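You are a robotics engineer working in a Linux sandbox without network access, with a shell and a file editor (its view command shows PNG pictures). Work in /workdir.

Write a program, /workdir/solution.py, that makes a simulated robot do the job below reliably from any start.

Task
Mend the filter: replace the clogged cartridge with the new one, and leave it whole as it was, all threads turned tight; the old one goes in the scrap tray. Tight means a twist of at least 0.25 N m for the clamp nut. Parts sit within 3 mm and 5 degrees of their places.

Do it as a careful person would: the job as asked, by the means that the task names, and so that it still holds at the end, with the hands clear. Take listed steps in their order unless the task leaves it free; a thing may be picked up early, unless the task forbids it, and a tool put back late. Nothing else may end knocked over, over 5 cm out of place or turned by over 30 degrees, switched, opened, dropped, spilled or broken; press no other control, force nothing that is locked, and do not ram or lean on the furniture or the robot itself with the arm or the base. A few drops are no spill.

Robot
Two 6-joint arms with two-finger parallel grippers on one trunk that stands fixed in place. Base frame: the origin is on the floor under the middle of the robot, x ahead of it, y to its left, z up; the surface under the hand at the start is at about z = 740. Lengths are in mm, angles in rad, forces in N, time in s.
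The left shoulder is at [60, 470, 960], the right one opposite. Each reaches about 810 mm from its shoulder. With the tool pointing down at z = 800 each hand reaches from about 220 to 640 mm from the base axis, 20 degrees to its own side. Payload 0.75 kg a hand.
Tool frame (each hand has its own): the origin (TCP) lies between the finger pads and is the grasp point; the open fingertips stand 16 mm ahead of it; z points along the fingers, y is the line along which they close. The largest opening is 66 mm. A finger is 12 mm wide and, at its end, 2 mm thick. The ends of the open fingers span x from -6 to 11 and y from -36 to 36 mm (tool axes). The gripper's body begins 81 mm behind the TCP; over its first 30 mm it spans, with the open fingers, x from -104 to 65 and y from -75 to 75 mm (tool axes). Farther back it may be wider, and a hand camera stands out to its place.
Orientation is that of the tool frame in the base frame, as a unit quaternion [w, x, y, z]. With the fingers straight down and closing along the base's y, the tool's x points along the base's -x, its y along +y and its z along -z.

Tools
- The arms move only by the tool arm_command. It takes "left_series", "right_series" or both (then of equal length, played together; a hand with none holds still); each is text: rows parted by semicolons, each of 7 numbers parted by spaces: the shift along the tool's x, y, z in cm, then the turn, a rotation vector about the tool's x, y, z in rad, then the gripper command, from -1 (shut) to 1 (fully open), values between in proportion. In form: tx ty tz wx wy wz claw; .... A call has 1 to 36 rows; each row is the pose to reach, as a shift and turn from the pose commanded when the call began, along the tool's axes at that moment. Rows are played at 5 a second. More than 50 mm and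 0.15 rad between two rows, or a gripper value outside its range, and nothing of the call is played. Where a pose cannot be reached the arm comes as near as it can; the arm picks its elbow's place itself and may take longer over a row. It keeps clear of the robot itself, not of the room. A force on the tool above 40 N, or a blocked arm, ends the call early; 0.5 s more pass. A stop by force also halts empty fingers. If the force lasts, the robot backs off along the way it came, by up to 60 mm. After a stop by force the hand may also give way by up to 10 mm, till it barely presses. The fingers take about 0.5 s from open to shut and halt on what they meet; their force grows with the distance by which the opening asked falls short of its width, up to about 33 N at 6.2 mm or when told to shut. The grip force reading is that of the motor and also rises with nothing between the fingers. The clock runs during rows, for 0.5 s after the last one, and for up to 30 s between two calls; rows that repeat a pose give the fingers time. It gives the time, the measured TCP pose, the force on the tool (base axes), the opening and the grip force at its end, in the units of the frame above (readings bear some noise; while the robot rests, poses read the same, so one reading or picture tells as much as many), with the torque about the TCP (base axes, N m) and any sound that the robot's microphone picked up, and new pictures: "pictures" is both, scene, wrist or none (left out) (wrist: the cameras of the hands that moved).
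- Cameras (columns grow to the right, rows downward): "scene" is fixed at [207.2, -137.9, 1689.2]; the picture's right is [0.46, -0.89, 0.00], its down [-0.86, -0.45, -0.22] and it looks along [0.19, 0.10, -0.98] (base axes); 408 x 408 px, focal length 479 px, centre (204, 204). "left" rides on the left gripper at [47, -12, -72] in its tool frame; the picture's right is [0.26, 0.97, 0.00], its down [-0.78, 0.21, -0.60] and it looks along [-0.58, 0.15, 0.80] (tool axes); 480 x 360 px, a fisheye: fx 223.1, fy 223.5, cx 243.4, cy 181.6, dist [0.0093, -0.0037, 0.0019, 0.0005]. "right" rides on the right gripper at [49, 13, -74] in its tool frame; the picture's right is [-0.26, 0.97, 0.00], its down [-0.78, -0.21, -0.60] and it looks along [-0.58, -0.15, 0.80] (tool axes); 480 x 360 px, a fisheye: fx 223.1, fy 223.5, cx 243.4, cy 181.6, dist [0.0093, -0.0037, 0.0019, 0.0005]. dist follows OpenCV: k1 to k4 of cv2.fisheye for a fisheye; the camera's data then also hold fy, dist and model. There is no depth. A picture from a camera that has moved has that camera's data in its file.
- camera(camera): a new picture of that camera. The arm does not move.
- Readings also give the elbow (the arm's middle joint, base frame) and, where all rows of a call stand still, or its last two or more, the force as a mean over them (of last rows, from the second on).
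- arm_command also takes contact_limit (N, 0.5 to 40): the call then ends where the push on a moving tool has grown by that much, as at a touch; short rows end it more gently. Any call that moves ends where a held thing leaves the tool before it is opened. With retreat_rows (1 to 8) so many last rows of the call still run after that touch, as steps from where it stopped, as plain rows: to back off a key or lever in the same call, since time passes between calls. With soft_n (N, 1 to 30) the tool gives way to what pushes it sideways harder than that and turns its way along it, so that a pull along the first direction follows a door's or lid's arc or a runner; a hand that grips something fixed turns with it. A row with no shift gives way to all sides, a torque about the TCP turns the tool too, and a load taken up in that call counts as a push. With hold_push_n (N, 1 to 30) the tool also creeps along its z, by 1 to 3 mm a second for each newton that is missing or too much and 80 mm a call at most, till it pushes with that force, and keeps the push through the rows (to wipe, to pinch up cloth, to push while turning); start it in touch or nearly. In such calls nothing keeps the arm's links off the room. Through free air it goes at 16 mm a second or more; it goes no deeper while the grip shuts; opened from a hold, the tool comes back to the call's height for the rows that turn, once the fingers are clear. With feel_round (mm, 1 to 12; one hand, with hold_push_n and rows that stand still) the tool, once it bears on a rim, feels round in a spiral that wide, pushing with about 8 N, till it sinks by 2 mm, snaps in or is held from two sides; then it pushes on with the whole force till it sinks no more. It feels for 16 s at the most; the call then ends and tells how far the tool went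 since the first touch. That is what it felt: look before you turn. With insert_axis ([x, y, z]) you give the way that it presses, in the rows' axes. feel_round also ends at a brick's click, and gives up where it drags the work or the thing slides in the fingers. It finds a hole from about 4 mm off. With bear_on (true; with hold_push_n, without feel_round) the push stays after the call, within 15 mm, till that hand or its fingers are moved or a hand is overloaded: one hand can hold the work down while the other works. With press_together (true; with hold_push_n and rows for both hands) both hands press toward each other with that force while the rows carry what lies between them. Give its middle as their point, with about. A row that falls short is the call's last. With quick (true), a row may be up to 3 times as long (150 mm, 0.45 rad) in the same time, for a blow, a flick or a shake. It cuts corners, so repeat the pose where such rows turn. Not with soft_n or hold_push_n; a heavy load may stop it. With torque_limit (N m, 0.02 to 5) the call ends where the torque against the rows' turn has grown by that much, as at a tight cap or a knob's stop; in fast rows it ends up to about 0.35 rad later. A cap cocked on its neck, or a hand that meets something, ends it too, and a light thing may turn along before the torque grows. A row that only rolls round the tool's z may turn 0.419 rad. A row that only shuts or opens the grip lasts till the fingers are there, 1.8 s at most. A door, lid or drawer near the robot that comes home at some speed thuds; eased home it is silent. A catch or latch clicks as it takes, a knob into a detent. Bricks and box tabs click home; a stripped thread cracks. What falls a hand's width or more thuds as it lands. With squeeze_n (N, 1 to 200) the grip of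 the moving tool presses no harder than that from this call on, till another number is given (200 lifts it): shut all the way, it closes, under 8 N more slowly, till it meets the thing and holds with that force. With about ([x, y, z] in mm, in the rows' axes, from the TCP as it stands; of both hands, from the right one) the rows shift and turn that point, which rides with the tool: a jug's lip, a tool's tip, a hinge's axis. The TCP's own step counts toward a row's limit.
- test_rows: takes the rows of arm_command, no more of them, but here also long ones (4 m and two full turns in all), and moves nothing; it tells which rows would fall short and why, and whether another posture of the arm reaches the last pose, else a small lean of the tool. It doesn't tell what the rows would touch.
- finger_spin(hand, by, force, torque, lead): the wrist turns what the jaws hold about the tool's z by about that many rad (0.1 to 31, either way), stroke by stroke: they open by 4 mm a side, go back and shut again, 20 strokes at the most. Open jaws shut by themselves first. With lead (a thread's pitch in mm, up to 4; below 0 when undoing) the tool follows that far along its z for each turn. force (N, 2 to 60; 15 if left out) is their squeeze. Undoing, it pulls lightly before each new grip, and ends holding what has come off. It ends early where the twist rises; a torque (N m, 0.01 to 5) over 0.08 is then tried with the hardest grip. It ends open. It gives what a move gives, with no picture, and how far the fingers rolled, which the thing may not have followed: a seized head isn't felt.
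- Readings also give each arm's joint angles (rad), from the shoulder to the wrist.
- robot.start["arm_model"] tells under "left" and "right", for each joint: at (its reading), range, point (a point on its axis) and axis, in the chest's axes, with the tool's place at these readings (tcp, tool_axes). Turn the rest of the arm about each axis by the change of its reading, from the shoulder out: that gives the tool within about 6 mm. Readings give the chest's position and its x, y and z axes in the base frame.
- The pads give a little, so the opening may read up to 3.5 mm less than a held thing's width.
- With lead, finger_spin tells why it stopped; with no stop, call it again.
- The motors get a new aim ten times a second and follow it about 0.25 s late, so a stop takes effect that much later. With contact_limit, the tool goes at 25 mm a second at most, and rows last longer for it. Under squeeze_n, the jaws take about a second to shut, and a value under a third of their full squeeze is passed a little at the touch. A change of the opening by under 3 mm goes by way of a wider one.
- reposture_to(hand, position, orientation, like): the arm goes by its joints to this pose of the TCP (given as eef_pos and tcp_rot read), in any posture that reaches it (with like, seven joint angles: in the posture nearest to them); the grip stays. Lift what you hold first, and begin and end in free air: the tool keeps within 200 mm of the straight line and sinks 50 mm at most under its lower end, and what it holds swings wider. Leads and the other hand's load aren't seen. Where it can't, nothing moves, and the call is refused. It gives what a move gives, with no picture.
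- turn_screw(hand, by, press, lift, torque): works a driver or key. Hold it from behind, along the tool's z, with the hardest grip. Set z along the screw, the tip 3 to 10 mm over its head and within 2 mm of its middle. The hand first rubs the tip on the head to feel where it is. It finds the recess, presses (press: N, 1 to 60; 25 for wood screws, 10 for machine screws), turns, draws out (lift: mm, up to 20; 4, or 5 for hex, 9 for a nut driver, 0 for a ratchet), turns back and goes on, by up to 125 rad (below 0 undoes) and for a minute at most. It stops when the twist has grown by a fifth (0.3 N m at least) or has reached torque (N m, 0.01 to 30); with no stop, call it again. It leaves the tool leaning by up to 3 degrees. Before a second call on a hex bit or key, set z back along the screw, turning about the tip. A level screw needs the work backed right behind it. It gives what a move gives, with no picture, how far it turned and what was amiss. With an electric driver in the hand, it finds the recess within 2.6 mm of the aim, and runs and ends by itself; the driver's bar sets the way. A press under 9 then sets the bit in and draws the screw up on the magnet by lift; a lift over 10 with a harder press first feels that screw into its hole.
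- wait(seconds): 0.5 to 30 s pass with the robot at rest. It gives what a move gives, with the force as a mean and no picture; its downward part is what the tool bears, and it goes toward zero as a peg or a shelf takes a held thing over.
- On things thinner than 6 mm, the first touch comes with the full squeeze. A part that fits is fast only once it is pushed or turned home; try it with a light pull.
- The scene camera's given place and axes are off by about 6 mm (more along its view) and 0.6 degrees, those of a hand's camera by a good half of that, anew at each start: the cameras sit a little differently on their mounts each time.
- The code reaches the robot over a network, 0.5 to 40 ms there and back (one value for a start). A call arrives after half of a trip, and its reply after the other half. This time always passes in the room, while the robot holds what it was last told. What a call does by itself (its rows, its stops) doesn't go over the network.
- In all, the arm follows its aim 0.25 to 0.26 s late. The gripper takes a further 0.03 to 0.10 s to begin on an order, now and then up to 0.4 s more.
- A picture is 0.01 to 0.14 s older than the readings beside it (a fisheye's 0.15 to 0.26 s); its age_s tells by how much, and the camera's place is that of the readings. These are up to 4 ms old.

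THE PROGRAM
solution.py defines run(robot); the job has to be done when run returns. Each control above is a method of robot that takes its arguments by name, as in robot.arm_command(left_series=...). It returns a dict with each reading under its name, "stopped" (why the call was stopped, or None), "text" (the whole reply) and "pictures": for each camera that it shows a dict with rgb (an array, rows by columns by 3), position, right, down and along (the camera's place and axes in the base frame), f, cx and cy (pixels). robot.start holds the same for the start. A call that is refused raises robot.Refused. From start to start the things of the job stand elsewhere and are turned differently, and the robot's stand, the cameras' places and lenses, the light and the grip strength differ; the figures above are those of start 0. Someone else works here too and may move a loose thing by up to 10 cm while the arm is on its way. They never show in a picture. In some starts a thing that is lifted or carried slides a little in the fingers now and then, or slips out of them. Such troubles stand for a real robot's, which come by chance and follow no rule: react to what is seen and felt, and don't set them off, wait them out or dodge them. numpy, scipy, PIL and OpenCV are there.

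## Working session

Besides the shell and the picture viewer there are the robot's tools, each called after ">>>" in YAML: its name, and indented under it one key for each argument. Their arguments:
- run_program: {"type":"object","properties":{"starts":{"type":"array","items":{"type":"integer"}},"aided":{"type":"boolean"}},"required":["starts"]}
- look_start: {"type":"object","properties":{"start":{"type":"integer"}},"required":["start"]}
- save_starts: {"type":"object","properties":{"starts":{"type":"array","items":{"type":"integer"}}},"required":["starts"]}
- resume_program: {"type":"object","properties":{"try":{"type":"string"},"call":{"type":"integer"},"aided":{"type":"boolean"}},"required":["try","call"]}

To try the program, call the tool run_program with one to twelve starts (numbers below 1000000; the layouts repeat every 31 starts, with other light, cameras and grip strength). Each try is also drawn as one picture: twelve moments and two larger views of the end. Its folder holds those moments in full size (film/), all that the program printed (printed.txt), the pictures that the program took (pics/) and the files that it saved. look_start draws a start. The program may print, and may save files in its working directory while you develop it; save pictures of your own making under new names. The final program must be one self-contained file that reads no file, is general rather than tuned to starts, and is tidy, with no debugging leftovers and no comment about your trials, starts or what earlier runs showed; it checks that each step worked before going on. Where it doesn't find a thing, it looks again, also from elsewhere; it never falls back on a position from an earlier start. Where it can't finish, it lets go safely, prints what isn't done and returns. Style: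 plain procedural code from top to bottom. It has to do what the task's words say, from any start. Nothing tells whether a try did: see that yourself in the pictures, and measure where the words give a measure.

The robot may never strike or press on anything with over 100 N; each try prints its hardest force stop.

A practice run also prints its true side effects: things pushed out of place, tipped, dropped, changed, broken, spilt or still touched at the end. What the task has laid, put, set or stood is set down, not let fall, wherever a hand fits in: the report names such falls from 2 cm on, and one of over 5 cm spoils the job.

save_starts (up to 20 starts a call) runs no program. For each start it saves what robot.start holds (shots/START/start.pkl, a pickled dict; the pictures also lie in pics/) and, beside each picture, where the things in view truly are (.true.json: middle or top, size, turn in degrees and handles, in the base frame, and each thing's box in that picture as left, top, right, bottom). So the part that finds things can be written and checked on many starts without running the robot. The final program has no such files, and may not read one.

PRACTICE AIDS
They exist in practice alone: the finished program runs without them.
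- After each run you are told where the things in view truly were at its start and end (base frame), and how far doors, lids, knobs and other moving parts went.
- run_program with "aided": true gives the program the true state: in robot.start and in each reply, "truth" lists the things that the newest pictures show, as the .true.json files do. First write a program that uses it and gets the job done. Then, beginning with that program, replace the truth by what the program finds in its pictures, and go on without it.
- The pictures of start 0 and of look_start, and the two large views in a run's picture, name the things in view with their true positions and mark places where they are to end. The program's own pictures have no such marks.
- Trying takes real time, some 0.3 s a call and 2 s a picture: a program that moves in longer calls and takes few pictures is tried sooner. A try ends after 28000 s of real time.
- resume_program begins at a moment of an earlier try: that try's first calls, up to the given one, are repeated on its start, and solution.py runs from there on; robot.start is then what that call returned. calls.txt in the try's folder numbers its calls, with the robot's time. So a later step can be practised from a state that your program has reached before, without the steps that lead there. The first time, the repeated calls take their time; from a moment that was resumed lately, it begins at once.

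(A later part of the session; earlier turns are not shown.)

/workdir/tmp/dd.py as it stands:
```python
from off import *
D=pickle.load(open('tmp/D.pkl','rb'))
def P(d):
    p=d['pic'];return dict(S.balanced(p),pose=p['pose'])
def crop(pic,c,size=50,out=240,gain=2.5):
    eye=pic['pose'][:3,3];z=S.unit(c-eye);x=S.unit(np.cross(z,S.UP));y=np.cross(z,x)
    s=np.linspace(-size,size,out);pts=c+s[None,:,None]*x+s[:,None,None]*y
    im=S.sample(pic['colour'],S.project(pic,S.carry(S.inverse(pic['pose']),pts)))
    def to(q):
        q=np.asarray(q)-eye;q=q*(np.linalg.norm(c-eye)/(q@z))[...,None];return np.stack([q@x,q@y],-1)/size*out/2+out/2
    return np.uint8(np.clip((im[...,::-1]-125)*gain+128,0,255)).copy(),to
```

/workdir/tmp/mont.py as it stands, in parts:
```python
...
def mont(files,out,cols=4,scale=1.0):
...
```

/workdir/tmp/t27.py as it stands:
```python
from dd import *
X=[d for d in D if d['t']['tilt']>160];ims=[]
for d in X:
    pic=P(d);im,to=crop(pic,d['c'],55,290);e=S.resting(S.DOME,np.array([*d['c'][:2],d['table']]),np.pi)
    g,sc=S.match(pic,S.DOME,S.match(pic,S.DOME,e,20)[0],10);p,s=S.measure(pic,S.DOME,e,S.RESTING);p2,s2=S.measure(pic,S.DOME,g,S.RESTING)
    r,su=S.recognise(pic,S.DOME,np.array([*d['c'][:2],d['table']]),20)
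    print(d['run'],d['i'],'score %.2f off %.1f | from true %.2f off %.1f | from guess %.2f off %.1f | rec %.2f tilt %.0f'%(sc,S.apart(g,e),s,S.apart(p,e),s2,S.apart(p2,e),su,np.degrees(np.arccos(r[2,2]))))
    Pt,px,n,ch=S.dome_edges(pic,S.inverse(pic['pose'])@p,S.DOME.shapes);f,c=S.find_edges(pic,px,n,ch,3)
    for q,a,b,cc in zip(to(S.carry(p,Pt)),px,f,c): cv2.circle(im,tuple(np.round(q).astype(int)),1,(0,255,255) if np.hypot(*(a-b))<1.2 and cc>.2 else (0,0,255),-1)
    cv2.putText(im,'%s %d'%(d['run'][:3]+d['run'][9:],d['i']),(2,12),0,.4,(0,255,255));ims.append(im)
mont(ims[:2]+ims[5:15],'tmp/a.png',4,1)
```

```bash
cd /workdir && sed -n 1,450p dev/job.py
```

```text
# ---------------------------------------------------------------- getting to know the table

CELL = 8.0
TRUNK_FRONT = 150.0
GRID = np.stack([*np.meshgrid(np.arange(140, 820, CELL), np.arange(-560, 620, CELL), indexing="ij")], -1)
LOOKOUTS = [(250, 0.85), (400, 0.45), (430, 1.15), (440, 0.8), (250, 0.3)]
OTHER = {"left": "right", "right": "left"}


def go_to_lookout(rig, distance, bearing):
    """Holds the hand high, at this distance from its shoulder and turned inward by bearing."""
    at = shoulder(rig)
    place = at + distance * flat(-np.sign(at[1]) * bearing)
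    travel(rig, pointing(rig, np.array([*place[:2], rig.table + 305])))


def change_hands(rig):
    """Takes the arm out of the way and brings the other one forward."""
    go_to_lookout(rig, 200, 0.5)
    rig.hand = OTHER[rig.hand]
    go_to_lookout(rig, *LOOKOUTS[0])


def scene_picture(rig):
    pic = balanced(rig.robot.camera(camera="scene")["pictures"]["scene"])
    return dict(pic, pose=displaced(pic["pose"], rig.scene_error))


def overviews(rig):
    """Pictures of the table from one place after another."""
    for number, lookout in enumerate(LOOKOUTS):
        go_to_lookout(rig, *lookout)
        yield hand_picture(rig)
        if number in (0, len(LOOKOUTS) - 1):
            go_to_lookout(rig, *lookout)
            yield scene_picture(rig)


def distances(place):
    """How far each cell of the table is from a place."""
    return np.linalg.norm(GRID - place[:2], axis=-1)


def on_table(rig, place=(0, 0), heading=0.0):
    return frame([*place[:2], rig.table], heading * UP)


def on_rod(rig, height):
    return displaced(rig.filter, height * UP)


def is_on_rod(rig, part):
    return part.name in rig.places and apart(rig.places[part.name], rig.filter) < 10


def is_upright(pose):
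    return pose[2, 2] > 0.95


def find_box(rig, pic, thing):
    """Finds the filter or the tray, however it is turned."""
    pose, _ = search(pic, thing, [on_table(rig, heading=a) for a in np.arange(0, 3.1, np.pi / 6)])
    return best_of(match(pic, thing, displaced(pose, turn=a * UP), 15) for a in np.linspace(-0.3, 0.3, 9))


def find_filter(rig):
    """Finds the filter roughly, and leaves the job to the nearer arm while the other keeps away."""
    change_hands(rig)
    for pic in overviews(rig):
        rig.filter, score = find_box(rig, pic, WHOLE)
        if score > 0.62:
            break
    else:
        raise Unfinished("the filter is nowhere to be seen")
    pose, _ = best_of([match(scene_picture(rig), WHOLE, rig.filter, 70), (rig.filter, 0.55)])
    if reach(rig, pose) > reach(rig, pose, OTHER[rig.hand]) + 25:
        change_hands(rig)
        hand_picture(rig)
    rig.worker = rig.hand


def sight_filter(rig, pic, thing):
    """Learns the tool's true pose from a picture of the filter, whole or opened."""
    guess, reaches = rig.filter, (12, 6, 3)
    if not rig.sightings[rig.hand]:
        guess, reaches = match(pic, thing, guess, 70)[0], (20, *reaches)
    seen, share = measure(pic, thing, guess, [15, 15, 15, 0.1, 0.1, 0.1], reaches)
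    if share > (0.6 if thing is WHOLE else 0.8) and rig.mounts[rig.hand][1] > 0.7:
        correction = rig.filter @ inverse(seen)
        away = np.linalg.norm(pic["pose"][:3, 3] - carry(rig.filter, WHOLE.height * UP))
        learn_error(rig, correction @ tool_pose(rig), max(1, away / 130) ** 2 / share ** 2)
        pic["pose"] = correction @ pic["pose"]


def fix_filter(rig):
    """Measures the filter from close by. Its pose anchors all later measurements."""
    for back, height in ((50, 215), (70, 240), (30, 200), (60, 200), (20, 230)):
        place = carry(rig.filter, height * UP)
        travel(rig, reachable(rig, pointing(rig, place - back * flat(outward(rig, place)))))
        pic = hand_picture(rig)
        foot, _ = match(pic, BASE, rig.filter, 70)
        nut, _ = match(pic, NUT, on_rod(rig, NUT.seat), 70)
        head = carry(nut, NUT.height * UP)
        guess = displaced(foot, turn=swing(UP, head - carry(foot, BASE.height / 2 * UP)))
        guess = displaced(guess, head - carry(guess, WHOLE.height * UP))
        seen, share = measure(pic, WHOLE, guess, [15, 15, 15, 0.1, 0.1, 0.2], (20, 12, 6, 3))
        rig.filter = foot
        if share > 0.65 and seen[2, 2] > 0.97 and rig.mounts[rig.hand][1] > 0.7:
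            tool = tool_pose(rig)
            rig.filter = displaced(tool, turn=swing(seen[:3, 2], UP)) @ inverse(tool) @ seen
            rig.table = rig.filter[2, 3]
            learn_error(rig, rig.filter @ inverse(seen) @ tool, 1.5)
            return
    raise Unfinished("the filter and the fingers could not be measured")


def table_colours(rig, pic):
    """Which cells of the table a picture shows, and how they suit each paint. Nothing dark counts as mat."""
    pixels = project(pic, carry(inverse(pic["pose"]), np.dstack([GRID, 0 * GRID[..., 0] + rig.table])))
    colour = sample(pic["colour"], pixels)
    suits = likeness(colour)
    return in_view(pic, pixels), {**suits, MAT: suits[MAT] * ramp(colour.mean(-1), 45, 70)}


def note_table(rig, pic):
    """Marks where a picture shows a stretch of bare mat, and where something white."""
    seen, suits = table_colours(rig, pic)
    _, regions = cv2.connectedComponents(np.uint8(seen & (suits[MAT] > 0.7)))
    rig.bare |= (regions > 0) & (np.bincount(regions.ravel())[regions] > 120)
    rig.white |= seen & (suits[CAP] > 0.5)


def note_place(rig, part, pose):
    """Notes where a part has been found. The table under it is bare once it has gone."""
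    rig.places[part.name] = pose
    rig.bare |= (distances(middle(part, pose)) < 32) & ~fixtures(rig)


def forget_place(rig, part):
    if part.name in rig.places:
        rig.last_places[part.name] = rig.places.pop(part.name)


def calibrate(rig, thing):
    """Sights the filter from several postures of the arm."""
    out = flat(outward(rig, rig.filter[:3, 3]))
    for back, aside, height, lean in ((40, -60, 190, 0), (25, 0, 180, 0.4), (30, 70, 190, 0.1),
                                      (70, 0, 170, 0), (0, 0, 215, 0.1)):
        place = carry(rig.filter, height * UP) - back * out + aside * np.cross(UP, out)
        move(rig, reachable(rig, pointing(rig, place, lean)))
        pic = hand_picture(rig)
        sight_filter(rig, pic, thing)
        if rig.sightings[rig.hand]:
            note_table(rig, pic)
    if len(rig.sightings[rig.hand]) < 3:
        raise Unfinished(f"the {rig.hand} arm could not be calibrated on the filter")


def survey(rig):
    """Finds filter, tray and new cartridge, calibrates the arm and maps the free mat."""
    find_filter(rig)
    fix_filter(rig)
    calibrate(rig, WHOLE)
    best = {TRAY.name: 0.0, NEW.name: 0.0}
    for number, pic in enumerate(overviews(rig)):
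        if "fingers" in pic:
            sight_filter(rig, pic, WHOLE)
        else:
            seen, score = match(pic, WHOLE, rig.filter, 60)
            if score < 0.6:
                continue
            rig.scene_error = rig.scene_error + difference(rig.filter, seen)[:3]
            pic["pose"] = displaced(given_pose(pic), rig.scene_error)
        note_table(rig, pic)
        for thing, (pose, score) in ((TRAY, find_box(rig, pic, TRAY)),
                                     (NEW, search(pic, NEW, [on_table(rig)], lambda p: can_rest(rig, NEW, p)))):
            if score > best[thing.name]:
                best[thing.name], rig.places[thing.name] = score, pose
        if number >= 2 and min(best.values()) > 0.7:
            break
    if min(best.values()) < 0.55:
        raise Unfinished(f"the {min(best, key=best.get)} is nowhere to be seen")
    note_place(rig, NEW, rig.places[NEW.name])


def can_rest(rig, part, pose):
    """Whether a loose part could be at a pose: about the free table, and not inside the filter."""
    place = middle(part, pose)
    return (np.sum((rig.bare | fixtures(rig)) & (distances(place) < 60)) * CELL ** 2 > 4500
            and not within(rig.filter, BASE.shapes[1], place, part.radius - 8))


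def within(pose, shape, places, margin=0.0):
    """Which places lie over a level box."""
    return (np.abs((places[..., :2] - pose[:2, 3]) @ pose[:2, :2]) < shape[3][:2] + margin).all(-1)


def over_tray(rig, places, margin=0.0):
    return TRAY.name in rig.places and within(rig.places[TRAY.name], TRAY.shapes[0], places, margin)


def is_scrapped(rig):
    return OLD.name in rig.places and over_tray(rig, middle(OLD, rig.places[OLD.name]), -15)


def fixtures(rig):
    """The cells of the table that filter and tray take up."""
    return within(rig.filter, BASE.shapes[0], GRID, 20) | over_tray(rig, GRID, 20)


def ground(rig, place):
    """The point under a place on which a loose part would rest."""
    plate = BASE.shapes[0]
    height = plate[3][2] * within(rig.filter, plate, place) + TRAY_FLOOR * over_tray(rig, place)
    return np.array([*place[:2], rig.table + height])


def seat_gap(rig, part):
    """How far over its seat a part is seen to sit on the rod (inf if it is not on the rod)."""
    pic = hand_picture(rig)
    pose, share = best_of(measure(pic, part, on_rod(rig, part.seat + gap), [1, 1, 5, 0.02, 0.02, 0.001], (5, 3, 2))
                          for gap in (0, 4, 8, 12, 16))
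    top = frame(carry(pose, part.height * UP))
    return pose[2, 3] - rig.table - part.seat if share > 0.5 and apart(top, rig.filter) < 6 else np.inf


def view(rig, part, place):
    """Brings the hand camera to bear on a place, from as near as is safe."""
    aim, points = reachable(rig, pointing(rig, place), 610), obstacles(rig, part)
    for back in range(70, 400, 10):
        lookout = reachable(rig, aim @ frame((back / 4, 0, -back)))
        if lookout[2, 3] > rig.table + 175 and hardship(rig, lookout, points) < strain(rig, lookout) + 5:
            break
    travel(rig, lookout)


def look_near(rig, part, expected):
    """The pose of a loose part that is in view within 11 cm of the expected pose, or None.

    Where a toppled part's ends look alike, its foot is taken to be the end nearer to the expected foot."""
    pic = hand_picture(rig)
    for span in (20, 50, 110):
        pose, sureness = recognise(pic, part, ground(rig, middle(part, expected)), span)
        if sureness > 0.36 and can_rest(rig, part, pose):
            flipped = pose @ frame(part.height * UP, (0, np.pi, 0))
            ends_alike = part is not NUT and abs(pose[2, 2]) < 0.5
            return flipped if ends_alike and apart(flipped, expected) < apart(pose, expected) else pose
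    return None


def likely_poses(rig, part):
    """Where a lost part may be: at its last pose, or wherever an overview shows the like of it within reach."""
    refuted = []

    def worth_a_look(pose):
        place = middle(part, pose)
        return (can_rest(rig, part, pose) and all(np.linalg.norm(place - other) > 35 for other in refuted)
                and (reach(rig, pose) < 750 or over_tray(rig, place, 60)))
    if part.name in rig.last_places and worth_a_look(rig.last_places[part.name]):
        yield rig.last_places[part.name]
    for pic in overviews(rig):
        pose, score = search(pic, part, postures(part, rig.table * UP), worth_a_look)
        if score > 0.58:
            yield pose
            refuted.append(middle(part, pose))


def look_for(rig, part):
    """Searches the rod and then the table for a part, and checks each find from close by."""
    view(rig, part, carry(rig.filter, (part.seat + part.height) * UP))
    gap = seat_gap(rig, part)
    if gap < np.inf:
        return on_rod(rig, part.seat + gap)
    for expected in likely_poses(rig, part):
        view(rig, part, middle(part, expected))
        pose = look_near(rig, part, expected)
        if pose is not None:
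            return pose
    raise OutOfReach(f"the {rig.hand} hand does not find the {part.name}")


def look_for_tray(rig):
    for pic in overviews(rig):
        pose, score = find_box(rig, pic, TRAY)
        if score > 0.62:
            return pose
    raise Unfinished("the scrap tray is nowhere to be seen")


def look_again(rig, part, pose):
    """Measures a part that should be just about at pose."""
    pic = hand_picture(rig)
    pose, share = best_of(measure(pic, part, start, RESTING) for start in (pose, match(pic, part, pose, 10)[0]))
    if share < (0.47 if part is DOME else 0.28):
        raise Lost(f"the {part.name} is not where it was")
    return pose


def look_at(rig, part):
    """Finds out anew where and how a loose part rests, for someone may have moved it."""
    pose = look_near(rig, part, rig.places[part.name])
    rig.places[part.name] = look_again(rig, part, rig.places[part.name]) if pose is None else pose
    return rig.places[part.name]


# ---------------------------------------------------------------- choosing poses

PINCH = np.array([0.0, 0.0, 9.0])
FINGER = np.array([[[-8, 33, -2], [11, 44, 16]], [[-18, 34, -25], [17, 54, -2]], [[-28, 37, -81], [28, 68, -25]]])
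HAND = np.sort([*FINGER, *FINGER * [1, -1, 1], [[-45, -75, -130], [40, 75, -81]], [[-104, -45, -170], [0, 45, -81]],
                [[30, -35, -111], [68, 35, -62]], [[-45, -45, -240], [45, 45, -111]]], 1)


def filled(shapes, pose):
    """Points all through the shapes."""
    points = []
    for kind, _, low, high in shapes:
        axes = [np.linspace(a, b, int((b - a) / 14) + 2) for a, b in zip(low, high)]
        block = np.stack(np.meshgrid(*axes), -1).reshape(-1, 3)
        if kind == "can":
            block[:, :2] *= high[0] / np.maximum(np.hypot(block[:, :1], block[:, 1:2]), high[0])
        points.append(block)
    return carry(pose, np.concatenate(points))


def obstacles(rig, part):
    """Points of all that the hand must keep off while it handles this part.

    Large white patches are standing cards that slope up from their foot; other patches are taken for blocks."""
    taken = patches(~rig.bare & ~fixtures(rig), 5)
    card = patches(taken, 11) & (cv2.blur(np.float32(rig.white & taken), (9, 9)) > 0.3)
    depth = CELL * cv2.distanceTransform(np.uint8(card), cv2.DIST_L2, 5)
    by_card = cv2.blur(np.float32(card), (7, 7)) > 0.01
    heights = np.select([by_card, GRID[..., 0] < TRUNK_FRONT], [np.minimum(2.9 * depth, 265), 125], 70)
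    tops = np.dstack([GRID, rig.table + heights])[taken | (GRID[..., 0] < TRUNK_FRONT)]
    if is_on_rod(rig, part):
        return tops
    points = [tops, filled([*BASE.shapes, *ROD], rig.filter)]
    points += [filled(thing.shapes, rig.places[thing.name]) for thing in (TRAY, NUT, DOME, OLD, NEW)
               if thing is not part and thing.name in rig.places]
    return np.concatenate(points)


def strain(rig, pose):
    """A cost that grows as the arm nears its full stretch, or hand and forearm a straight line."""
    arm = carry(pose, WRIST) - shoulder(rig)
    length = np.linalg.norm(arm)
    slope = np.arccos(min(1, length / FULL_STRETCH)) - np.arcsin(arm[2] / length)
    bend = -pose[:3, 2] @ (np.sin(slope) * unit(arm * [1, 1, 0]) + np.cos(slope) * UP)
    return max(0, length - 565) ** 2 / 80 + 100 * (length > 600) + 60 * ramp(bend, 0.25, 0.05)


def hardship(rig, pose, points):
    """A cost that also grows as the hand comes near the points, the table or a pose that proved blocked."""
    local = carry(inverse(pose), points[np.linalg.norm(points - carry(pose, WRIST / 2), axis=1) < 190])
    gap = min(np.maximum(low - local, local - high).max(1).min(initial=50) for low, high in HAND)
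    lowest = pose[2, 3] + (HAND[6:] * pose[2, :3]).min(1).sum(1).min()
    gap = min(gap, lowest - rig.table)
    blocked = sum(np.linalg.norm(difference(pose, other) / [40, 40, 40, 0.5, 0.5, 0.5]) < 1 for other in rig.blocked)
    return strain(rig, pose) + max(0, 28 - gap) ** 2 / 20 + 100 * (gap < 0) + 30 * blocked


def gripping(rig, part, pose, lean=0.0, twist=0.0):
    """The tool's pose when it pinches an upright part just under its top."""
    return pointing(rig, carry(pose, (part.height - 14) * UP), lean, twist) @ frame(-PINCH)


def placing(rig, pose, twist=0.0):
    """The tool's pose that gives the held part the foot and axis of pose."""
    tool = pointing(rig, pose[:3, 3], twist=twist)
    tool = displaced(tool, turn=swing((tool @ rig.hold)[:3, 2], pose[:3, 2]))
    return displaced(tool, pose[:3, 3] - (tool @ rig.hold)[:3, 3])


def tilt_left(grip, pose):
    """The least tilt, in whole quarter turns, at which a part so gripped can be put down."""
    x, _, z = pose[:3, 2] @ grip[:3, :3]
    return QUARTER * round((np.arctan2(-x, -z) - 0.07) / QUARTER)


def upright_grips(rig, part, pose, goals):
    """Grips on a standing part, each with a cost for its awkwardness here and at the goals."""
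    for lean in np.arange(0, 0.7, 0.04):
        later = sum(strain(rig, gripping(rig, part, goal, lean)) for goal in goals)
        for twist in np.linspace(-2.4, 2.4, 13):
            yield gripping(rig, part, pose, lean, twist), later + 25 * lean ** 2 + 4 * abs(twist)


def toppled_grips(rig, part, pose):
    """Grips across a toppled part, each with a cost that is least if the part can be stood up with it."""
    out = flat(outward(rig, pose[:3, 3]))
    for spin in np.arange(24) * np.pi / 12:
        for lean in np.arange(100) * np.pi / 50:
            grip = pose @ frame(part.waist * UP, spin * UP) @ frame(turn=(0, lean, 0)) @ frame(-PINCH)
            facing = -unit(grip[:2, 0]) @ out[:2]
            if grip[2, 2] < -0.58 and facing > -0.3:
                yield grip, 40 * (abs(tilt_left(grip, pose)) + abs(grip[2, 1]) + grip[2, 2]) - 5 * facing


def best_grip(rig, part, pose, goals):
    """The easiest grip on a part, and its hardship."""
    points = obstacles(rig, part)
    grips = upright_grips(rig, part, pose, goals) if is_upright(pose) else toppled_grips(rig, part, pose)
    return min(((grip, hardship(rig, grip, points), extra) for grip, extra in grips),
               key=lambda option: option[1] + option[2])[:2]


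def plan_grip(rig, part, pose, goals):
    """The grip to take, unless there is none or the idle arm has a far easier one."""
    grip, cost = best_grip(rig, part, pose, goals)
    limit = 180
    if cost > 60 and rig.hand == rig.worker and not is_on_rod(rig, part):
        helper = SimpleNamespace(**{**vars(rig), "hand": OTHER[rig.hand]})
        limit = min(limit, 60 + best_grip(helper, part, pose, ())[1])
    if cost > limit:
        raise OutOfReach(f"the {rig.hand} hand cannot get at the {part.name}")
    return grip


def free_spot(rig, free, slanted):
    """A place for the held part among the free cells of the table, and the twist of the hand there.

    slanted: the hand needs room to lean far over, to either side."""
    room = CELL * cv2.distanceTransform(np.uint8(free), cv2.DIST_L2, 5)
    for thing in (NUT, DOME, OLD, NEW):
        if thing.name in rig.places:
            room = np.minimum(room, distances(middle(thing, rig.places[thing.name])) - 45)
    points, options = obstacles(rig, rig.held), []
    for place, gap in zip(GRID[::2, ::2].reshape(-1, 2), room[::2, ::2].flat):
        spot = on_table(rig, place)
        if gap < 40 or not 290 < reach(rig, spot) < 590:
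            continue
        bother = max(0, 95 - gap) ** 2 / 100 + apart(spot, rig.filter) / 20
        if slanted:
            costs = {twist: sum(hardship(rig, gripping(rig, NUT, spot, lean, twist), points) for lean in (-0.7, 0.85))
                     for twist in (-1.6, -1.1, 1.1, 1.6)}
        else:
            costs = {0: hardship(rig, placing(rig, spot), points)}
            bother += max(0, reach(rig, spot, rig.worker) - 590) / 3
        options += [(cost + bother, spot[:3, 3], twist) for twist, cost in costs.items() if cost < 100]
    if not options:
        raise Unfinished(f"there is no room to put the {rig.held.name} down")
    return min(options, key=lambda option: option[0])[1:]


def tray_spot(rig):
    """A place on the tray's floor, as near its middle as the arm reaches with ease."""
    tray = rig.places[TRAY.name]
```

```bash
cd /workdir && sed -n 451,900p dev/job.py
```

```text
    toward = np.clip(2 * unit(carry(inverse(tray), shoulder(rig))), -1, 1) * [38, 23, 0]
    for share in np.linspace(0, 1, 5):
        spot = frame(carry(tray, share * toward + TRAY_FLOOR * UP))
        if stretch(rig, gripping(rig, OLD, spot, 0.3)) < 580:
            break
    return spot


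# ---------------------------------------------------------------- handling the parts

def held_foot(rig):
    """Height of the held part's foot over the table."""
    return (tool_pose(rig) @ rig.hold)[2, 3] - rig.table


def lower_over(rig, grip):
    """Lowers the open fingers round a part. A touch counts only if it recurs, as friction mimics one."""
    settle(rig, reachable(rig, displaced(grip, 33 * UP), 600), within=2, height=5)
    for _ in range(3):
        touched = move(rig, displaced(grip, 3 * UP), pace=5, contact_limit=9)
        if not touched or tool_pose(rig)[2, 3] < grip[2, 3] + 11:
            return
    rig.blocked.append(grip)
    raise Lost("the hand met something on its way down")


def close_on(rig, part, pose):
    """Grips a part, and notes how it sits in the fingers. Should it slip out, they stop short of the rod."""
    tool = tool_pose(rig)
    if abs(set_fingers(rig, 2 * part.radius - 11) + 1 - 2 * part.radius) > 3.5:
        raise Lost(f"the fingers missed the {part.name}")
    seen = inverse(tool) @ pose
    axis = unit(seen[:3, 2] * [1, 0, 1])
    foot = carry(seen, part.waist * UP) * [1, 0, 1] - part.waist * axis
    rig.held, rig.hold = part, frame(foot, np.stack([np.cross([0, 1, 0], axis), [0, 1, 0], axis], 1))
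    forget_place(rig, part)


def check_hold(rig):
    """Measures anew how the part sits in the fingers, as it may have slid. Returns the view past it."""
    pic, tool = hand_picture(rig), tool_pose(rig)
    starts = [displaced(tool @ frame(PINCH, (0, sway, 0)) @ frame(-PINCH) @ rig.hold, -slide * UP)
              for sway in (0, -0.1, 0.1) for slide in (0, 4, -4, 8, 12)]
    fits = [measure(pic, rig.held, start, [3, 1, 3, 0.01, 0.04, 0.001], (6, 3, 2), start[:3, :3]) for start in starts]
    bar = max(0.5, 0.95 * best_of(fits)[1])
    rig.hold = next((inverse(tool) @ pose for pose, share in fits if share > bar), rig.hold)
    body = filled(rig.held.shapes, inverse(pic["pose"]) @ tool @ rig.hold)
    return dict(pic, fingers=pic["fingers"] | hull_mask(pic, [body]))


def pick_off_table(rig, part, goals):
    """Grips a loose part. If it had toppled, returns the tilt at which it can be put down."""
    for _ in range(5):
        planned = rig.places[part.name]
        grip = plan_grip(rig, part, planned, goals)
        travel(rig, displaced(grip @ frame(-25 * UP), 45 * UP))
        pose = look_at(rig, part)
        if apart(pose, planned) < 15 and pose[:3, 2] @ planned[:3, 2] > 0.97:
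            break
    else:
        raise Lost(f"the {part.name} does not stay in its place")

    def grip_for(seen):
        return frame(seen[:3, 3], swing(planned[:3, 2], seen[:3, 2])) @ frame(-planned[:3, 3]) @ grip
    lower_over(rig, grip_for(pose))
    pose = look_again(rig, part, pose)
    settle(rig, grip_for(pose), within=1.5)
    close_on(rig, part, pose)
    return None if is_upright(planned) else tilt_left(grip, planned)


def pick_off_rod(rig, part, goals):
    pose = rig.places[part.name]
    grip = plan_grip(rig, part, pose, [on_rod(rig, ROD_TOP + 8), *goals])
    travel(rig, displaced(grip, 55 * UP))
    lower_over(rig, grip)
    settle(rig, grip)
    close_on(rig, part, pose)


def draw_off_rod(rig):
    """Lifts the held part along the rod, in short stages so that it does not bind."""
    start, foot = tool_pose(rig), held_foot(rig)
    for _ in range(9):
        if held_foot(rig) > ROD_TOP + 8:
            return
        move(rig, reachable(rig, displaced(start, (held_foot(rig) + 26 - foot) * UP), 600), pace=10)
    if held_foot(rig) < ROD_TOP + 2:
        raise Unfinished(f"the {rig.held.name} does not come off the rod")


def lower_to(rig, pose, twist=0.0):
    """Lowers the held part till it bears. Returns how far over pose it has come to rest."""
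    for limit in (4, 7):
        move(rig, reachable(rig, placing(rig, displaced(pose, -16 * UP), twist), 600), pace=4, contact_limit=limit)
        gap = held_foot(rig) + rig.table - pose[2, 3]
        if gap < 3:
            break
    return gap


def let_go(rig, width=WIDE):
    part, rig.held = rig.held, None
    rig.places[part.name] = tool_pose(rig) @ rig.hold
    set_fingers(rig, width)
    move(rig, reachable(rig, displaced(tool_pose(rig) @ frame(-15 * UP), 35 * UP), 598), pace=12)
    rig.width = WIDE


def set_down(rig, pose, twist=0.0, width=WIDE):
    """Puts the held part down in a pose close under it. Returns whether it came to bear there."""
    part = rig.held
    for height in (45, 16):
        settle(rig, reachable(rig, placing(rig, displaced(pose, height * UP), twist), 598), 4, 7, tries=3)
    if lower_to(rig, pose, twist) > 9:
        return False
    let_go(rig, width)
    rig.places[part.name] = displaced(pose, difference(rig.places[part.name], pose)[:3] * [1, 1, 0])
    return True


def put_aside(rig, tilt=None):
    """Parks the held part, upright or at the given tilt, on a spot that a last look shows to be bare."""
    part, free = rig.held, rig.bare.copy()
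    for _ in range(6):
        spot, twist = free_spot(rig, free, tilt is not None)
        heading = outward(rig, spot) + twist
        pose = resting(part, spot, tilt or 0, heading)
        lookout = placing(rig, displaced(pose, 90 * UP)) if tilt is None else pointing(rig, spot + 175 * UP, 0, twist)
        travel(rig, displaced(lookout, 35 * flat(heading)))
        seen, suits = table_colours(rig, check_hold(rig))
        near = distances(spot) < 42
        if not (near & patches(seen & (suits[MAT] < 0.3), 3)).any():
            move(rig, placing(rig, displaced(pose, 75 * UP), twist))
            if set_down(rig, pose, twist):
                return
        free &= ~near
    raise Unfinished(f"there is no room to put the {part.name} down")


def park(rig):
    part = rig.held
    put_aside(rig)
    look_at(rig, part)


def put_in_tray(rig):
    """Stands the held cartridge in the tray, which is measured anew from close above."""
    for _ in range(6):
        planned = rig.places[TRAY.name]
        travel(rig, placing(rig, displaced(tray_spot(rig), 60 * UP)))
        pic = check_hold(rig)
        pose, score = best_of(match(pic, TRAY, displaced(planned, turn=a * UP), 110)
                              for a in np.linspace(-0.6, 0.6, 9))
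        pose, share = measure(pic, TRAY, pose, RESTING, (20, 12, 6, 3))
        if score < 0.45 or share < 0.5:
            rig.places[TRAY.name] = look_for_tray(rig)
            continue
        rig.places[TRAY.name] = pose
        if apart(pose, planned) < 25 and set_down(rig, tray_spot(rig), width=52):
            if not over_tray(rig, middle(OLD, look_again(rig, OLD, rig.places[OLD.name]))):
                raise Lost("the clogged cartridge is not in the tray")
            return
    raise Unfinished("the clogged cartridge cannot be stood in the tray")


def ease_down(rig, hole, depth):
    """Lowers the held part's foot to depth in small steps that keep its hole on the rod's line."""
    for _ in range(int(held_foot(rig) - depth + 9) // 3):
        nudge(rig, as_read(rig, placing(rig, on_rod(rig, held_foot(rig)))), hole, -3)
        if held_foot(rig) < depth:
            return True
    return False


def press_down(rig, turn=0.0, **options):
    push(rig, np.zeros(3), turn * UP, rest=2, insert_axis=list(-tool_pose(rig)[2, :3]), **options)


def put_on_rod(rig):
    """Lowers the held part over the rod. It feels for the rod's tip, and is twisted onto its seat."""
    part = rig.held
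    hole_height = part.height - 3 if part is DOME else 0
    meets = ROD_TOP - hole_height
    entered = meets - (3 if part is NUT else 6)
    travel(rig, placing(rig, on_rod(rig, ROD_TOP + 26)))
    for _ in range(6):
        check_hold(rig)
        hole = carry(rig.hold, hole_height * UP)
        for height in (ROD_TOP + 7, 95, meets + 11) if part is DOME else (meets + 11,):
            settle(rig, placing(rig, on_rod(rig, height)), 2, 4, hole)
        if not ease_down(rig, hole, entered):
            press_down(rig, hold_push_n=8, feel_round=4)
        if part is not NUT and held_foot(rig) < entered and lower_to(rig, on_rod(rig, part.seat)) > 2:
            for turn in (0.4, -0.4):
                press_down(rig, turn, hold_push_n=6, about=list(hole))
        check_hold(rig)
        if held_foot(rig) < (entered + 1 if part is NUT else part.seat + 6):
            return
        draw_off_rod(rig)
    raise Unfinished(f"the {part.name} does not go onto the rod")


def fit(rig):
    part = rig.held
    put_on_rod(rig)
    let_go(rig)
    if seat_gap(rig, part) > 3:
        raise Lost(f"the {part.name} is not on its seat")


def fetch(rig, part, goals):
    """Picks a part up, wherever it is. One that has toppled is first stood up on a free spot."""
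    if part.name not in rig.places:
        note_place(rig, part, look_for(rig, part))
    if is_on_rod(rig, part):
        if part is NUT:
            undo_nut(rig)
        else:
            pick_off_rod(rig, part, goals)
        draw_off_rod(rig)
        return
    for _ in range(6):
        tilt = pick_off_table(rig, part, goals)
        if tilt is None:
            return
        put_aside(rig, tilt)
    raise Unfinished(f"the {part.name} cannot be stood up")


def transfer(rig, part, deliver, goals=()):
    """Fetches a part, with a grip that suits the goals, and delivers it; starts over if it gets lost."""
    for _ in range(8):
        try:
            fetch(rig, part, goals)
            deliver(rig)
            return
        except Lost as trouble:
            print(f"Trying again: {trouble}.")
            rig.held = None
            forget_place(rig, part)
            set_fingers(rig, WIDE)
            rise(rig, 180)
        except OutOfReach as trouble:
            if rig.hand != rig.worker or part is OLD and is_scrapped(rig):
                raise
            print(f"Trying the other arm: {trouble}.")
            bring_over(rig, part)
    raise Unfinished(f"the {part.name} keeps getting lost")


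def bring_over(rig, part):
    """Has the idle arm fetch a part and park it within reach of the working arm."""
    change_hands(rig)
    if not rig.sightings[rig.hand]:
        hand_picture(rig)
        calibrate(rig, OPENED)
        for lookout in LOOKOUTS[2::-1]:
            go_to_lookout(rig, *lookout)
            pic = hand_picture(rig)
            sight_filter(rig, pic, OPENED)
            note_table(rig, pic)
    transfer(rig, part, park)
    change_hands(rig)


# ---------------------------------------------------------------- the thread

STROKE = 2.5
LEAD = PITCH * STROKE / np.pi
TIGHT = 0.25


def turning(rig, pose, twist=0.0):
    """The tool's pose for turning the nut: along the rod, as nearly as the arm's reach allows."""
    return reachable(rig, gripping(rig, NUT, pose, twist=twist) @ frame(PINCH), 595) @ frame(-PINCH)


def grip_nut(rig, twist, backed_off):
    """Swings the open hand round to twist and shuts it on the nut."""
    pose = on_rod(rig, NUT.seat + backed_off)
    roll(rig, wrist_twist(rig) - twist)
    settle(rig, turning(rig, pose, twist), height=3.5)
    close_on(rig, NUT, pose)


def loosen_grip(rig):
    rig.held = None
    set_fingers(rig, 52)


def resistance(rig):
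    """The torque, in N m, against turning the tool clockwise."""
    return -reading(rig, "torque") @ read_pose(rig)[:3, 2]


def undo_nut(rig):
    """Turns the nut off stroke by stroke, till a light pull lifts it."""
    backed_off = rig.places[NUT.name][2, 3] - rig.table - NUT.seat
    grip = turning(rig, rig.places[NUT.name])
    travel(rig, displaced(grip, 45 * UP))
    lower_over(rig, grip)
    if backed_off < 0.3:
        sight_filter(rig, hand_picture(rig), WHOLE)
    for stroke in range(16):
        grip_nut(rig, -STROKE, backed_off)
        if backed_off < 0.5:
            roll(rig, -0.3, pace=0.1)
        if stroke or backed_off < THREAD - 0.5:
            roll(rig, wrist_twist(rig) - STROKE, -LEAD, torque_limit=0.3)
            backed_off = min(backed_off + LEAD, THREAD)
        if backed_off >= THREAD - 0.5:
            foot = held_foot(rig)
            push(rig, 24 * UP, pace=5)
            if held_foot(rig) > foot + 4:
                return
            push(rig, -24 * UP, pace=8)
        loosen_grip(rig)
    raise Unfinished("the clamp nut does not come off")


def wrench(rig, friction):
    """Turns on in small steps till the nut resists firmly. Returns the twist that it took."""
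    twists = [0.0, 0.0]
    for _ in range(40):
        roll(rig, 0.025)
        twists.append(resistance(rig) - friction)
        if np.mean(twists[-3:]) > TIGHT + 0.17:
            break
    return np.convolve(twists, np.ones(3) / 3).max()


def screw_on(rig):
    """Sets the held nut on the rod and turns it down till it is tight on the dome."""
    put_on_rod(rig)
    loosen_grip(rig)
    backed_off, frictions = seat_gap(rig, NUT), []
    if backed_off > THREAD + 2.5:
        raise Lost("the clamp nut is not on its thread")
    for _ in range(18):
        grip_nut(rig, STROKE, backed_off)
        stopped = roll(rig, wrist_twist(rig) + STROKE, LEAD, 0.35 if backed_off > 2 else 0.18, torque_limit=TIGHT)
        backed_off = max(backed_off - LEAD, 0)
        frictions.append(resistance(rig))
        loosen_grip(rig)
        if stopped:
            grip_nut(rig, 0.5, backed_off)
            if wrench(rig, min(np.median(frictions), 0.3)) > TIGHT + 0.06:
                break
            loosen_grip(rig)
    else:
        raise Unfinished("the clamp nut does not get tight")
    let_go(rig)
    if seat_gap(rig, NUT) > 2:
        raise Lost("the clamp nut has jammed short of its seat")


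# ---------------------------------------------------------------- the job

def take_nut_off(rig):
    for part in (OLD, DOME, NUT):
        rig.places[part.name] = on_rod(rig, part.seat)
    transfer(rig, NUT, park)


def take_dome_off(rig):
    transfer(rig, DOME, park)


def scrap_old_cartridge(rig):
    try:
        transfer(rig, OLD, put_in_tray, [tray_spot(rig)])
    except Unfinished:
        if not is_scrapped(rig):
            raise


def fit_new_cartridge(rig):
    transfer(rig, NEW, fit, [on_rod(rig, ROD_TOP + 12)])


def fit_dome(rig):
    transfer(rig, DOME, fit, [on_rod(rig, ROD_TOP + 12)])


def fit_nut(rig):
    transfer(rig, NUT, screw_on, [on_rod(rig, ROD_TOP + 12)])


STEPS = [(survey, "find the things"), (take_nut_off, "take the clamp nut off"),
         (take_dome_off, "take the dome off"), (scrap_old_cartridge, "put the clogged cartridge in the tray"),
         (fit_new_cartridge, "fit the new cartridge"), (fit_dome, "put the dome back"),
         (fit_nut, "screw the clamp nut tight")]


def withdraw(rig):
    """Puts down what the hand still holds, and takes the hand clear of the work."""
    try:
        if rig.held and (held_foot(rig) > ROD_TOP or apart(tool_pose(rig) @ rig.hold, rig.filter) > 10):
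            put_aside(rig)
    except (Unfinished, Lost) as trouble:
        print(f"Letting go on the spot: {trouble}.")
    if rig.held:
        depth, rig.held = held_foot(rig), None
        push(rig, -min(depth + 10, 170) * UP, pace=5, contact_limit=6)
    set_fingers(rig, WIDE)
    go_to_lookout(rig, *LOOKOUTS[0])


def run(robot):
    rig = SimpleNamespace(
        robot=robot, reply=robot.start, hand="right", worker=None, width=WIDE, held=None, hold=None,
        chest=frame(robot.start["chest position"], np.transpose(robot.start["chest axes"])),
        mounts={}, sightings={"left": [], "right": []}, weights={}, scene_error=np.zeros(3),
        table=TABLE, filter=None, places={}, last_places={}, blocked=[],
        bare=np.zeros(GRID.shape[:2], bool), white=np.zeros(GRID.shape[:2], bool))
    for number, (step, _) in enumerate(STEPS):
        try:
            step(rig)
        except (Unfinished, Lost, robot.Refused) as trouble:
            print(f"Stopped: {trouble}. Not done: {'; '.join(words for _, words in STEPS[number:])}.")
            break
    else:
        print("Done: the filter is whole and tight, and the clogged cartridge is in the tray.")
    try:
        withdraw(rig)
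    except robot.Refused as trouble:
        print(f"The hand could not be withdrawn: {trouble}.")
```

```bash
cd /workdir && cat dev/wrap.py; cat tmp/x.py; cat tmp/off.py; cat q.sh; cat tmp/drop.py tmp/s1.py
```

```text
import pickle as _pk, traceback as _tb, sys as _sys, os as _os, json as _js
np.set_printoptions(precision=1, suppress=True, linewidth=170)
_S=SimpleNamespace(spy=None,rig=None,ck={},depth=0)
class _Spy:
    def __init__(s,r): s._r=r; s.start=r.start; s.Refused=r.Refused; s.log=[('start','',{},r.start)]; s.off=0; s.states={}
    def __getattr__(s,n):
        f=getattr(s._r,n)
        def g(**kw):
            r=f(**kw)
            st=[x.name for x in _tb.extract_stack()[:-1] if 'solution' in x.filename and x.name not in('run','_w','_st','play')]
            s.log.append((n,'/'.join(st),kw,r))
            if n=='camera' and _S.rig is not None: s.states[len(s.log)-1]=_pk.dumps({k:v for k,v in vars(_S.rig).items() if k not in('robot','reply')})
            ex=[l for l in r['text'].split('\n') if not l.startswith(('left_','right_','chest','clock','taken','stop')) and 'allow a turn' not in l]
            if ex or r['stopped']:
                if _S.rig is not None and n!='camera': _S.rig.reply=r
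                print('   #%d'%(len(s.log)-1),'/'.join(st[-3:]),(r['stopped'] or '').split(';')[0].replace('stopped in ','').replace(' (left hand)','').replace('the force on the tool changed by as much as was asked','touch')[:80],ex or '',_where())
            return r
        return g
_NAMES={'dome':'filter dome','filter':'clamp nut'}
def _truth(name):
    for n,t,kw,r in _S.spy.log[::-1]:
        for t in r.get('truth') or []:
            if t['name']==_NAMES.get(name,name): return t
def _W():
    "program frame -> true frame"
    rig=_S.rig
    if _S.c is None or rig.filter is None or not any(rig.sightings.values()): return frame()
    F=rig.filter if rig.filter[0,0]>0 else rig.filter@frame(turn=np.pi*UP)
    return frame(_S.c)@inverse(F)
def _err(thing,pose):
    t=_truth(thing.name);P=_W()@pose;m=carry(P,thing.height/2*UP)
    return '%s at %s tilt %.0f hd %.0f'%(thing.name,m,np.degrees(np.arccos(np.clip(P[2,2],-1,1))),np.degrees(np.arctan2(P[1,2],P[0,2])))+(' err %s tilt %s'%(m-t['centre'],t['tilt']) if t and thing.name!='filter' else '')
def _where():
    rig=_S.rig
    if rig is None: return ''
    T=_W()@tool_pose(rig)
    return 't%.0f tcp %s ax %s op %.1f F %s'%(rig.reply['clock'],T[:3,3],np.degrees(T[:2,2]),reading(rig,'opening'),reading(rig,'ft_force'))+(' foot %s'%((tool_pose(rig)@rig.hold)[:3,3]-rig.filter[:3,3]) if rig.held else '')
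def _trace(name,after,always=False):
    f=globals().get(name)
    if f is None: return
    def _w(*a,**k):
        n0=len(_S.spy.log)
        try: r=f(*a,**k)
        except (Lost,Unfinished) as e:
            print('#%d'%(len(_S.spy.log)-1),name,'RAISED',e,_where()); raise
        m=after(r,len(_S.spy.log)-n0,*a,**k)
        if m: print('#%d'%(len(_S.spy.log)-1),name,m)
        return r
    globals()[name]=_w
def _lt(rig,g):
    x=-g[:3,0];return 'lean %.2f twist %.2f stretch %.0f'%(np.arccos(min(1,-g[2,2])),(np.arctan2(x[1],x[0])-outward(rig,g[:3,3])+np.pi)%(2*np.pi)-np.pi,stretch(rig,g))
_trace('measure',lambda r,n,pic,th,pose,*a,**k:th.name in('filter','scrap tray') and '%.2f moved %s'%(r[1],difference(r[0]@frame(th.height*UP),pose@frame(th.height*UP))*[1,1,1,57,57,57]))
_trace('recognise',lambda r,n,pic,th,*a:'%.2f %s'%(r[1],_err(th,r[0])))
_trace('look_again',lambda r,n,rig,th,*a:_err(th,r))
_trace('seat_gap',lambda r,n,rig,th:'%.1f %s'%(r,(_truth(th.name) or {}).get('centre')))
_trace('measure_mount',lambda r,n,*a:'%.2f %s'%(r[1],r[0][:3,3]))
_trace('search',lambda r,n,pic,th,*a,**k:'%.2f %s'%(r[1],_err(th,r[0])))
_trace('settle',lambda r,n,rig,pose,*a,**k:'n=%d miss %s'%(n,difference(pose,tool_pose(rig))*[1,1,1,57,57,57]))
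_trace('plan_grip',lambda r,n,rig,part,*a,**k:_lt(rig,r)+' cost %.0f'%hardship(rig,r,obstacles(rig,part)))
_trace('free_spot',lambda r,n,*a:'%s twist %.1f'%(carry(_W(),r[0]),r[1]))
_trace('wrench',lambda r,n,*a:'n=%d %.2f'%(n,r))
_trace('check_hold',lambda r,n,rig,*a:'%s %s %s'%(rig.hold[:3,3],np.degrees(rig.hold[:2,2]),_err(rig.held,tool_pose(rig)@rig.hold)))
for _n in ('close_on','let_go','draw_off_rod','lower_to','put_on_rod','ease_down','press_down'): _trace(_n,lambda r,n,*a,**k:_where())
def _step(k,f):
    def _st(rig):
        _S.rig=rig
        if _RES:
            if k<_RES[1]: return
            if k==_RES[1]:
                ck=_pk.load(open('/workdir/runs/%s/ck.pkl'%_RES[0],'rb'))[k];vars(rig).update(_pk.loads(ck[1]));_fixrig(rig);_S.spy.off=ck[0];_S.c=ck[2]
        _S.ck[k]=(_S.spy.off+len(_S.spy.log)-1,_pk.dumps({a:v for a,v in vars(rig).items() if a not in('robot','reply')}),_S.c)
        print('== step',k,f.__name__,'call',_S.ck[k][0],'t',rig.reply.get('clock'))
        if k>_LAST: raise SystemExit
        if 'left_eef_pos' not in rig.reply: rig.reply=rig.robot.wait(seconds=0.5)
        f(rig)
    return _st
STEPS=[(_step(k,f),w) for k,(f,w) in enumerate(STEPS)]
_main=run
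def run(robot):
    spy=_S.spy=_Spy(robot);out=_sys.stdout;t=_truth('clamp nut');_S.c=t and [*t['centre'][:2],740]
    try:
        with open('out.txt','w',buffering=1) as f:
            _sys.stdout=f
            try: _main(spy)
            except SystemExit: pass
            except Exception: print('CRASH',_tb.format_exc())
    finally:
        _sys.stdout=out
        for n,t,kw,r in spy.log:
            for p in (r.get('pictures') or {}).values():
                if 'rgb' in p: p['png']=cv2.imencode('.png',p.pop('rgb'))[1]
        _pk.dump(spy.log,open('log.pkl','wb'));_pk.dump(_S.ck,open('ck.pkl','wb'));_pk.dump(spy.states,open('states.pkl','wb'))
        print(''.join(l[:110].rstrip()+'\n' for l in open('out.txt') if l.startswith(('Done','Stopped','Trying','CRASH')))[-400:])
def _mid(run,state,f):
    "run only f(rig), from the rig's state at camera call `state` of that run"
    global STEPS
    def _st(rig):
        _S.rig=rig;vars(rig).update(_pk.loads(_pk.load(open('/workdir/runs/%s/states.pkl'%run,'rb'))[state]));_fixrig(rig)
        _S.c=list(_pk.load(open('/workdir/runs/%s/ck.pkl'%run,'rb')).values())[-1][2]
        rig.reply=rig.robot.wait(seconds=0.5);print('== step 0 test');f(rig);raise SystemExit
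    STEPS=[(_st,'test')]
def _tr(name):
    rig=_S.rig;r=rig.robot.camera(camera=rig.hand)
    t=[t for t in r['truth'] if t['name']==_NAMES.get(name,name)]
    return t and (t[0]['centre'],t[0]['tilt'])
def _fixrig(rig):
    if isinstance(rig.sightings,list):
        rig.sightings={'left':[],'right':[],rig.hand:rig.sightings};rig.weights={rig.hand:rig.weights};rig.worker=rig.hand
def _exp(rig):
    fit_dome(rig);fit_nut(rig);print('Done');withdraw(rig)
_mid('027_start12',204,_exp)
import sys; sys.path[:0]=['dev','tmp','.']
from dbg import *
import os; os.system("cat dev/vis.py dev/ctl.py dev/job.py > tmp/core.py")
import core as S
from types import SimpleNamespace
def load(run):
    L=log(run);ck=pickle.load(open(f'runs/{run}/ck.pkl','rb'))
    if not ck: L[0][3].pop('truth',0)
    st=pickle.load(open(f'runs/{run}/states.pkl','rb'));return L,st
def rig_at(L,st,i):
    rig=SimpleNamespace(**pickle.loads(st[i]));rig.robot=SimpleNamespace(start=L[0][3]);fixrig(rig)
    rig.reply=[r for n,t,k,r in L[:i] if 'left_eef_pos' in r][-1]
    cam=L[i][2]['camera'];pic=S.balanced(L[i][3]['pictures'][cam])
    if cam!='scene':
        mount=rig.mounts[cam][0]
        pic=dict(pic,fingers=S.finger_mask(pic,mount,S.reading(rig,'opening')),pose=S.tool_pose(rig)@mount)
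    else: pic['pose']=S.displaced(pic['pose'],rig.scene_error)
    c=[t for t in L[0][3]['truth'] if t['name']=='clamp nut'][0]['centre'] if 'truth' in L[0][3] else rig.filter[:3,3]
    F=rig.filter if rig.filter[0,0]>0 else rig.filter@S.frame(turn=np.pi*S.UP)
    W=S.frame([c[0],c[1],740])@S.inverse(F)
    return rig,pic,W,{t['name']:t for t in L[i][3].get('truth',[])}
def overlay(pic,thing,pose,k=2,crop=(130,40,370,280),gain=1):
    im=cv2.resize(np.uint8(np.clip((pic['colour'][:,:,::-1]-128)*gain+128,0,255)),None,fx=k,fy=k,interpolation=cv2.INTER_CUBIC)
    P,px,n,ch=(S.dome_edges if thing is S.DOME else S.visible_edges)(pic,S.inverse(pic['pose'])@pose,thing.shapes)
    f,c=S.find_edges(pic,px,n,ch,3)
    for a,b,cc in zip(px,f,c):
        cv2.circle(im,tuple(np.round((a+.5)*k-.5).astype(int)),1,(0,255,0) if np.hypot(*(a-b))<1.2 and cc>.2 else (0,0,255),-1)
    return im[crop[1]*k:crop[3]*k,crop[0]*k:crop[2]*k]

def fixrig(rig):
    if isinstance(rig.sightings,list):
        rig.sightings={'left':[],'right':[],rig.hand:rig.sightings};rig.weights={rig.hand:rig.weights}
    vars(rig).setdefault('blocked',[]);vars(rig).setdefault('worker',rig.hand)
    return rig
#!/bin/bash
# q.sh run from to first last
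W=400 ./o.sh $1 $2 $3 "${H:-settle|measure |lower_to|let_go|ease_down}" | grep -v "lower_to/" | sed 's/ F \[[^]]*\]//; s/ foot \[[^]]*\]//; s/left hand out of reach, approached as far as the arm can/OOR/; s/clogged cartridge/OLD/; s/new cartridge/NEW/; s/clamp nut/NUT/; s/\(\.[0-9]\?\)\([] ]\)/\2/g' | uniq | cut -c1-${W:-130} | sed -n "${4:-1},${5:-40}p"
_fetch=fetch;_stretch=stretch;_pit=put_in_tray
def _start_no():
    key='%.1f %.1f %.1f'%(*_S.spy.start['left_eef_pos'][:2],_S.spy.start['pictures']['scene']['f'])
    for k in range(100):
        try:
            fd=_os.open('/workdir/tmp/slots/%d'%k,_os.O_CREAT|_os.O_EXCL|_os.O_WRONLY);_os.write(fd,key.encode());_os.close(fd);return k
        except FileExistsError:
            if open('/workdir/tmp/slots/%d'%k).read()==key: return k
_done=set();_S.more=0
def stretch(rig,pose): return _stretch(rig,pose)+_S.more
def put_in_tray(rig):
    for k,(name,w,lift,side,tilt) in enumerate(_S.sc):
        if name=='TRAY' and k not in _done:
            _done.add(k);rig.places[TRAY.name]=displaced(rig.places[TRAY.name],(*side,0),tilt*UP);print('Trying FAKE tray',side)
    _pit(rig)
def fetch(rig,part,goals):
    if not hasattr(_S,'sc'):
        _S.sc=_SCEN[_start_no()%len(_SCEN)]
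        for name,w,lift,side,tilt in _S.sc:
            if w=='lean': _S.lean=lift-_stretch(rig,gripping(rig,NUT,on_rod(rig,116)));print('Trying LEAN',lift)
    _S.more=getattr(_S,'lean',0)*(part is NUT)
    where='rod' if is_on_rod(rig,part) else 'table'
    for k,(name,w,lift,side,tilt) in enumerate(_S.sc):
        if globals()[name] is part and w=='move' and where=='table' and k not in _done:
            _done.add(k);rig.places[part.name]=displaced(rig.places[part.name],(*side,0));print('Trying FAKE move',name,side)
    _fetch(rig,part,goals)
    for k,(name,w,lift,side,tilt) in enumerate(_S.sc):
        if globals()[name] is part and w==where and k not in _done:
            _done.add(k)
            x=tool_pose(rig)[:3,1]
            push(rig,lift*UP,pace=20)
            push(rig,np.array([*side,0.]),tilt*x)
            claw,rig.held=rig.width,None
            set_fingers(rig,66);rig.robot.wait(seconds=2)
            print('Trying FORCED',name,w,lift,tilt,_tr(part.name))
            rig.width,rig.held=claw,part
            return
_SCEN=[[('DOME','table',30,(0,0),0.8)],[('DOME','table',30,(0,0),-0.6),('DOME','table',30,(0,0),0.0)],[('DOME','table',45,(0,0),0),('NUT','table',45,(0,0),0)],
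[('DOME','table',35,(0,0),0.3),('NUT','table',35,(0,0),0)],
[('NUT','rod',8,(3,-6),-0.1)],[('OLD','rod',0,(-20,-160),0)]]
```

```bash
cd /workdir && python3 tmp/t27.py && cat > tmp/t28.py <<'E'
from dd import *
X=[d for d in D if d['t']['tilt']>160];ims=[]
U=[d for d in D if d['t']['tilt']<10]
print(len(X),len(U),len(D))
for d in X[:2]+X[5:15:2]+U[::len(U)//5][:5]:
    pic=P(d);im,to=crop(pic,d['c'],55,290)
    cv2.putText(im,'%s %d t%d'%(d['run'][:3]+d['run'][9:],d['i'],d['t']['tilt']),(2,12),0,.4,(0,255,255));ims.append(im)
mont(ims,'tmp/a.png',4,1)
E
python3 tmp/t28.py
```

```text
023_start100 291 score 0.79 off 0.0 | from true 0.50 off 0.3 | from guess 0.50 off 0.3 | rec 0.39 tilt 180
023_start100 297 score 0.64 off 13.5 | from true 0.55 off 1.1 | from guess 0.18 off 3.1 | rec 0.14 tilt 90
023_start100 305 score 0.70 off 4.8 | from true 0.53 off 1.1 | from guess 0.53 off 1.4 | rec 0.37 tilt 180
023_start100 316 score 0.69 off 7.7 | from true 0.55 off 1.1 | from guess 0.57 off 1.2 | rec 0.39 tilt 180
023_start100 346 score 0.35 off 43.5 | from true 0.64 off 1.1 | from guess 0.00 off 43.5 | rec 0.00 tilt 0
028_start12 156 score 0.79 off 6.7 | from true 0.56 off 1.9 | from guess 0.57 off 2.3 | rec 0.45 tilt 180
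028_start12 163 score 0.61 off 4.6 | from true 0.69 off 4.4 | from guess 0.67 off 4.4 | rec 0.41 tilt 180
029_start12 110 score 0.79 off 0.0 | from true 0.49 off 1.0 | from guess 0.49 off 1.0 | rec 0.39 tilt 180
029_start12 115 score 0.78 off 3.2 | from true 0.33 off 4.9 | from guess 0.37 off 5.0 | rec 0.29 tilt 180
029_start12 117 score 0.78 off 3.2 | from true 0.35 off 5.0 | from guess 0.34 off 5.2 | rec 0.26 tilt 180
029_start12 126 score 0.76 off 0.0 | from true 0.53 off 0.2 | from guess 0.53 off 0.2 | rec 0.40 tilt 180
029_start12 131 score 0.79 off 3.2 | from true 0.35 off 4.5 | from guess 0.34 off 4.6 | rec 0.27 tilt 180
029_start12 133 score 0.78 off 3.2 | from true 0.33 off 4.7 | from guess 0.34 off 4.9 | rec 0.28 tilt 90
028_start12 169 score 0.71 off 46.2 | from true 0.33 off 5.1 | from guess 0.08 off 45.7 | rec 0.18 tilt 90
027_start20 125 score 0.77 off 0.0 | from true 0.60 off 1.3 | from guess 0.60 off 1.3 | rec 0.46 tilt 180
027_start20 129 score 0.68 off 9.0 | from true 0.73 off 1.2 | from guess 0.65 off 1.5 | rec 0.43 tilt 180
027_start20 135 score 0.73 off 0.0 | from true 0.53 off 0.4 | from guess 0.53 off 0.4 | rec 0.36 tilt 180
17 110 214
```

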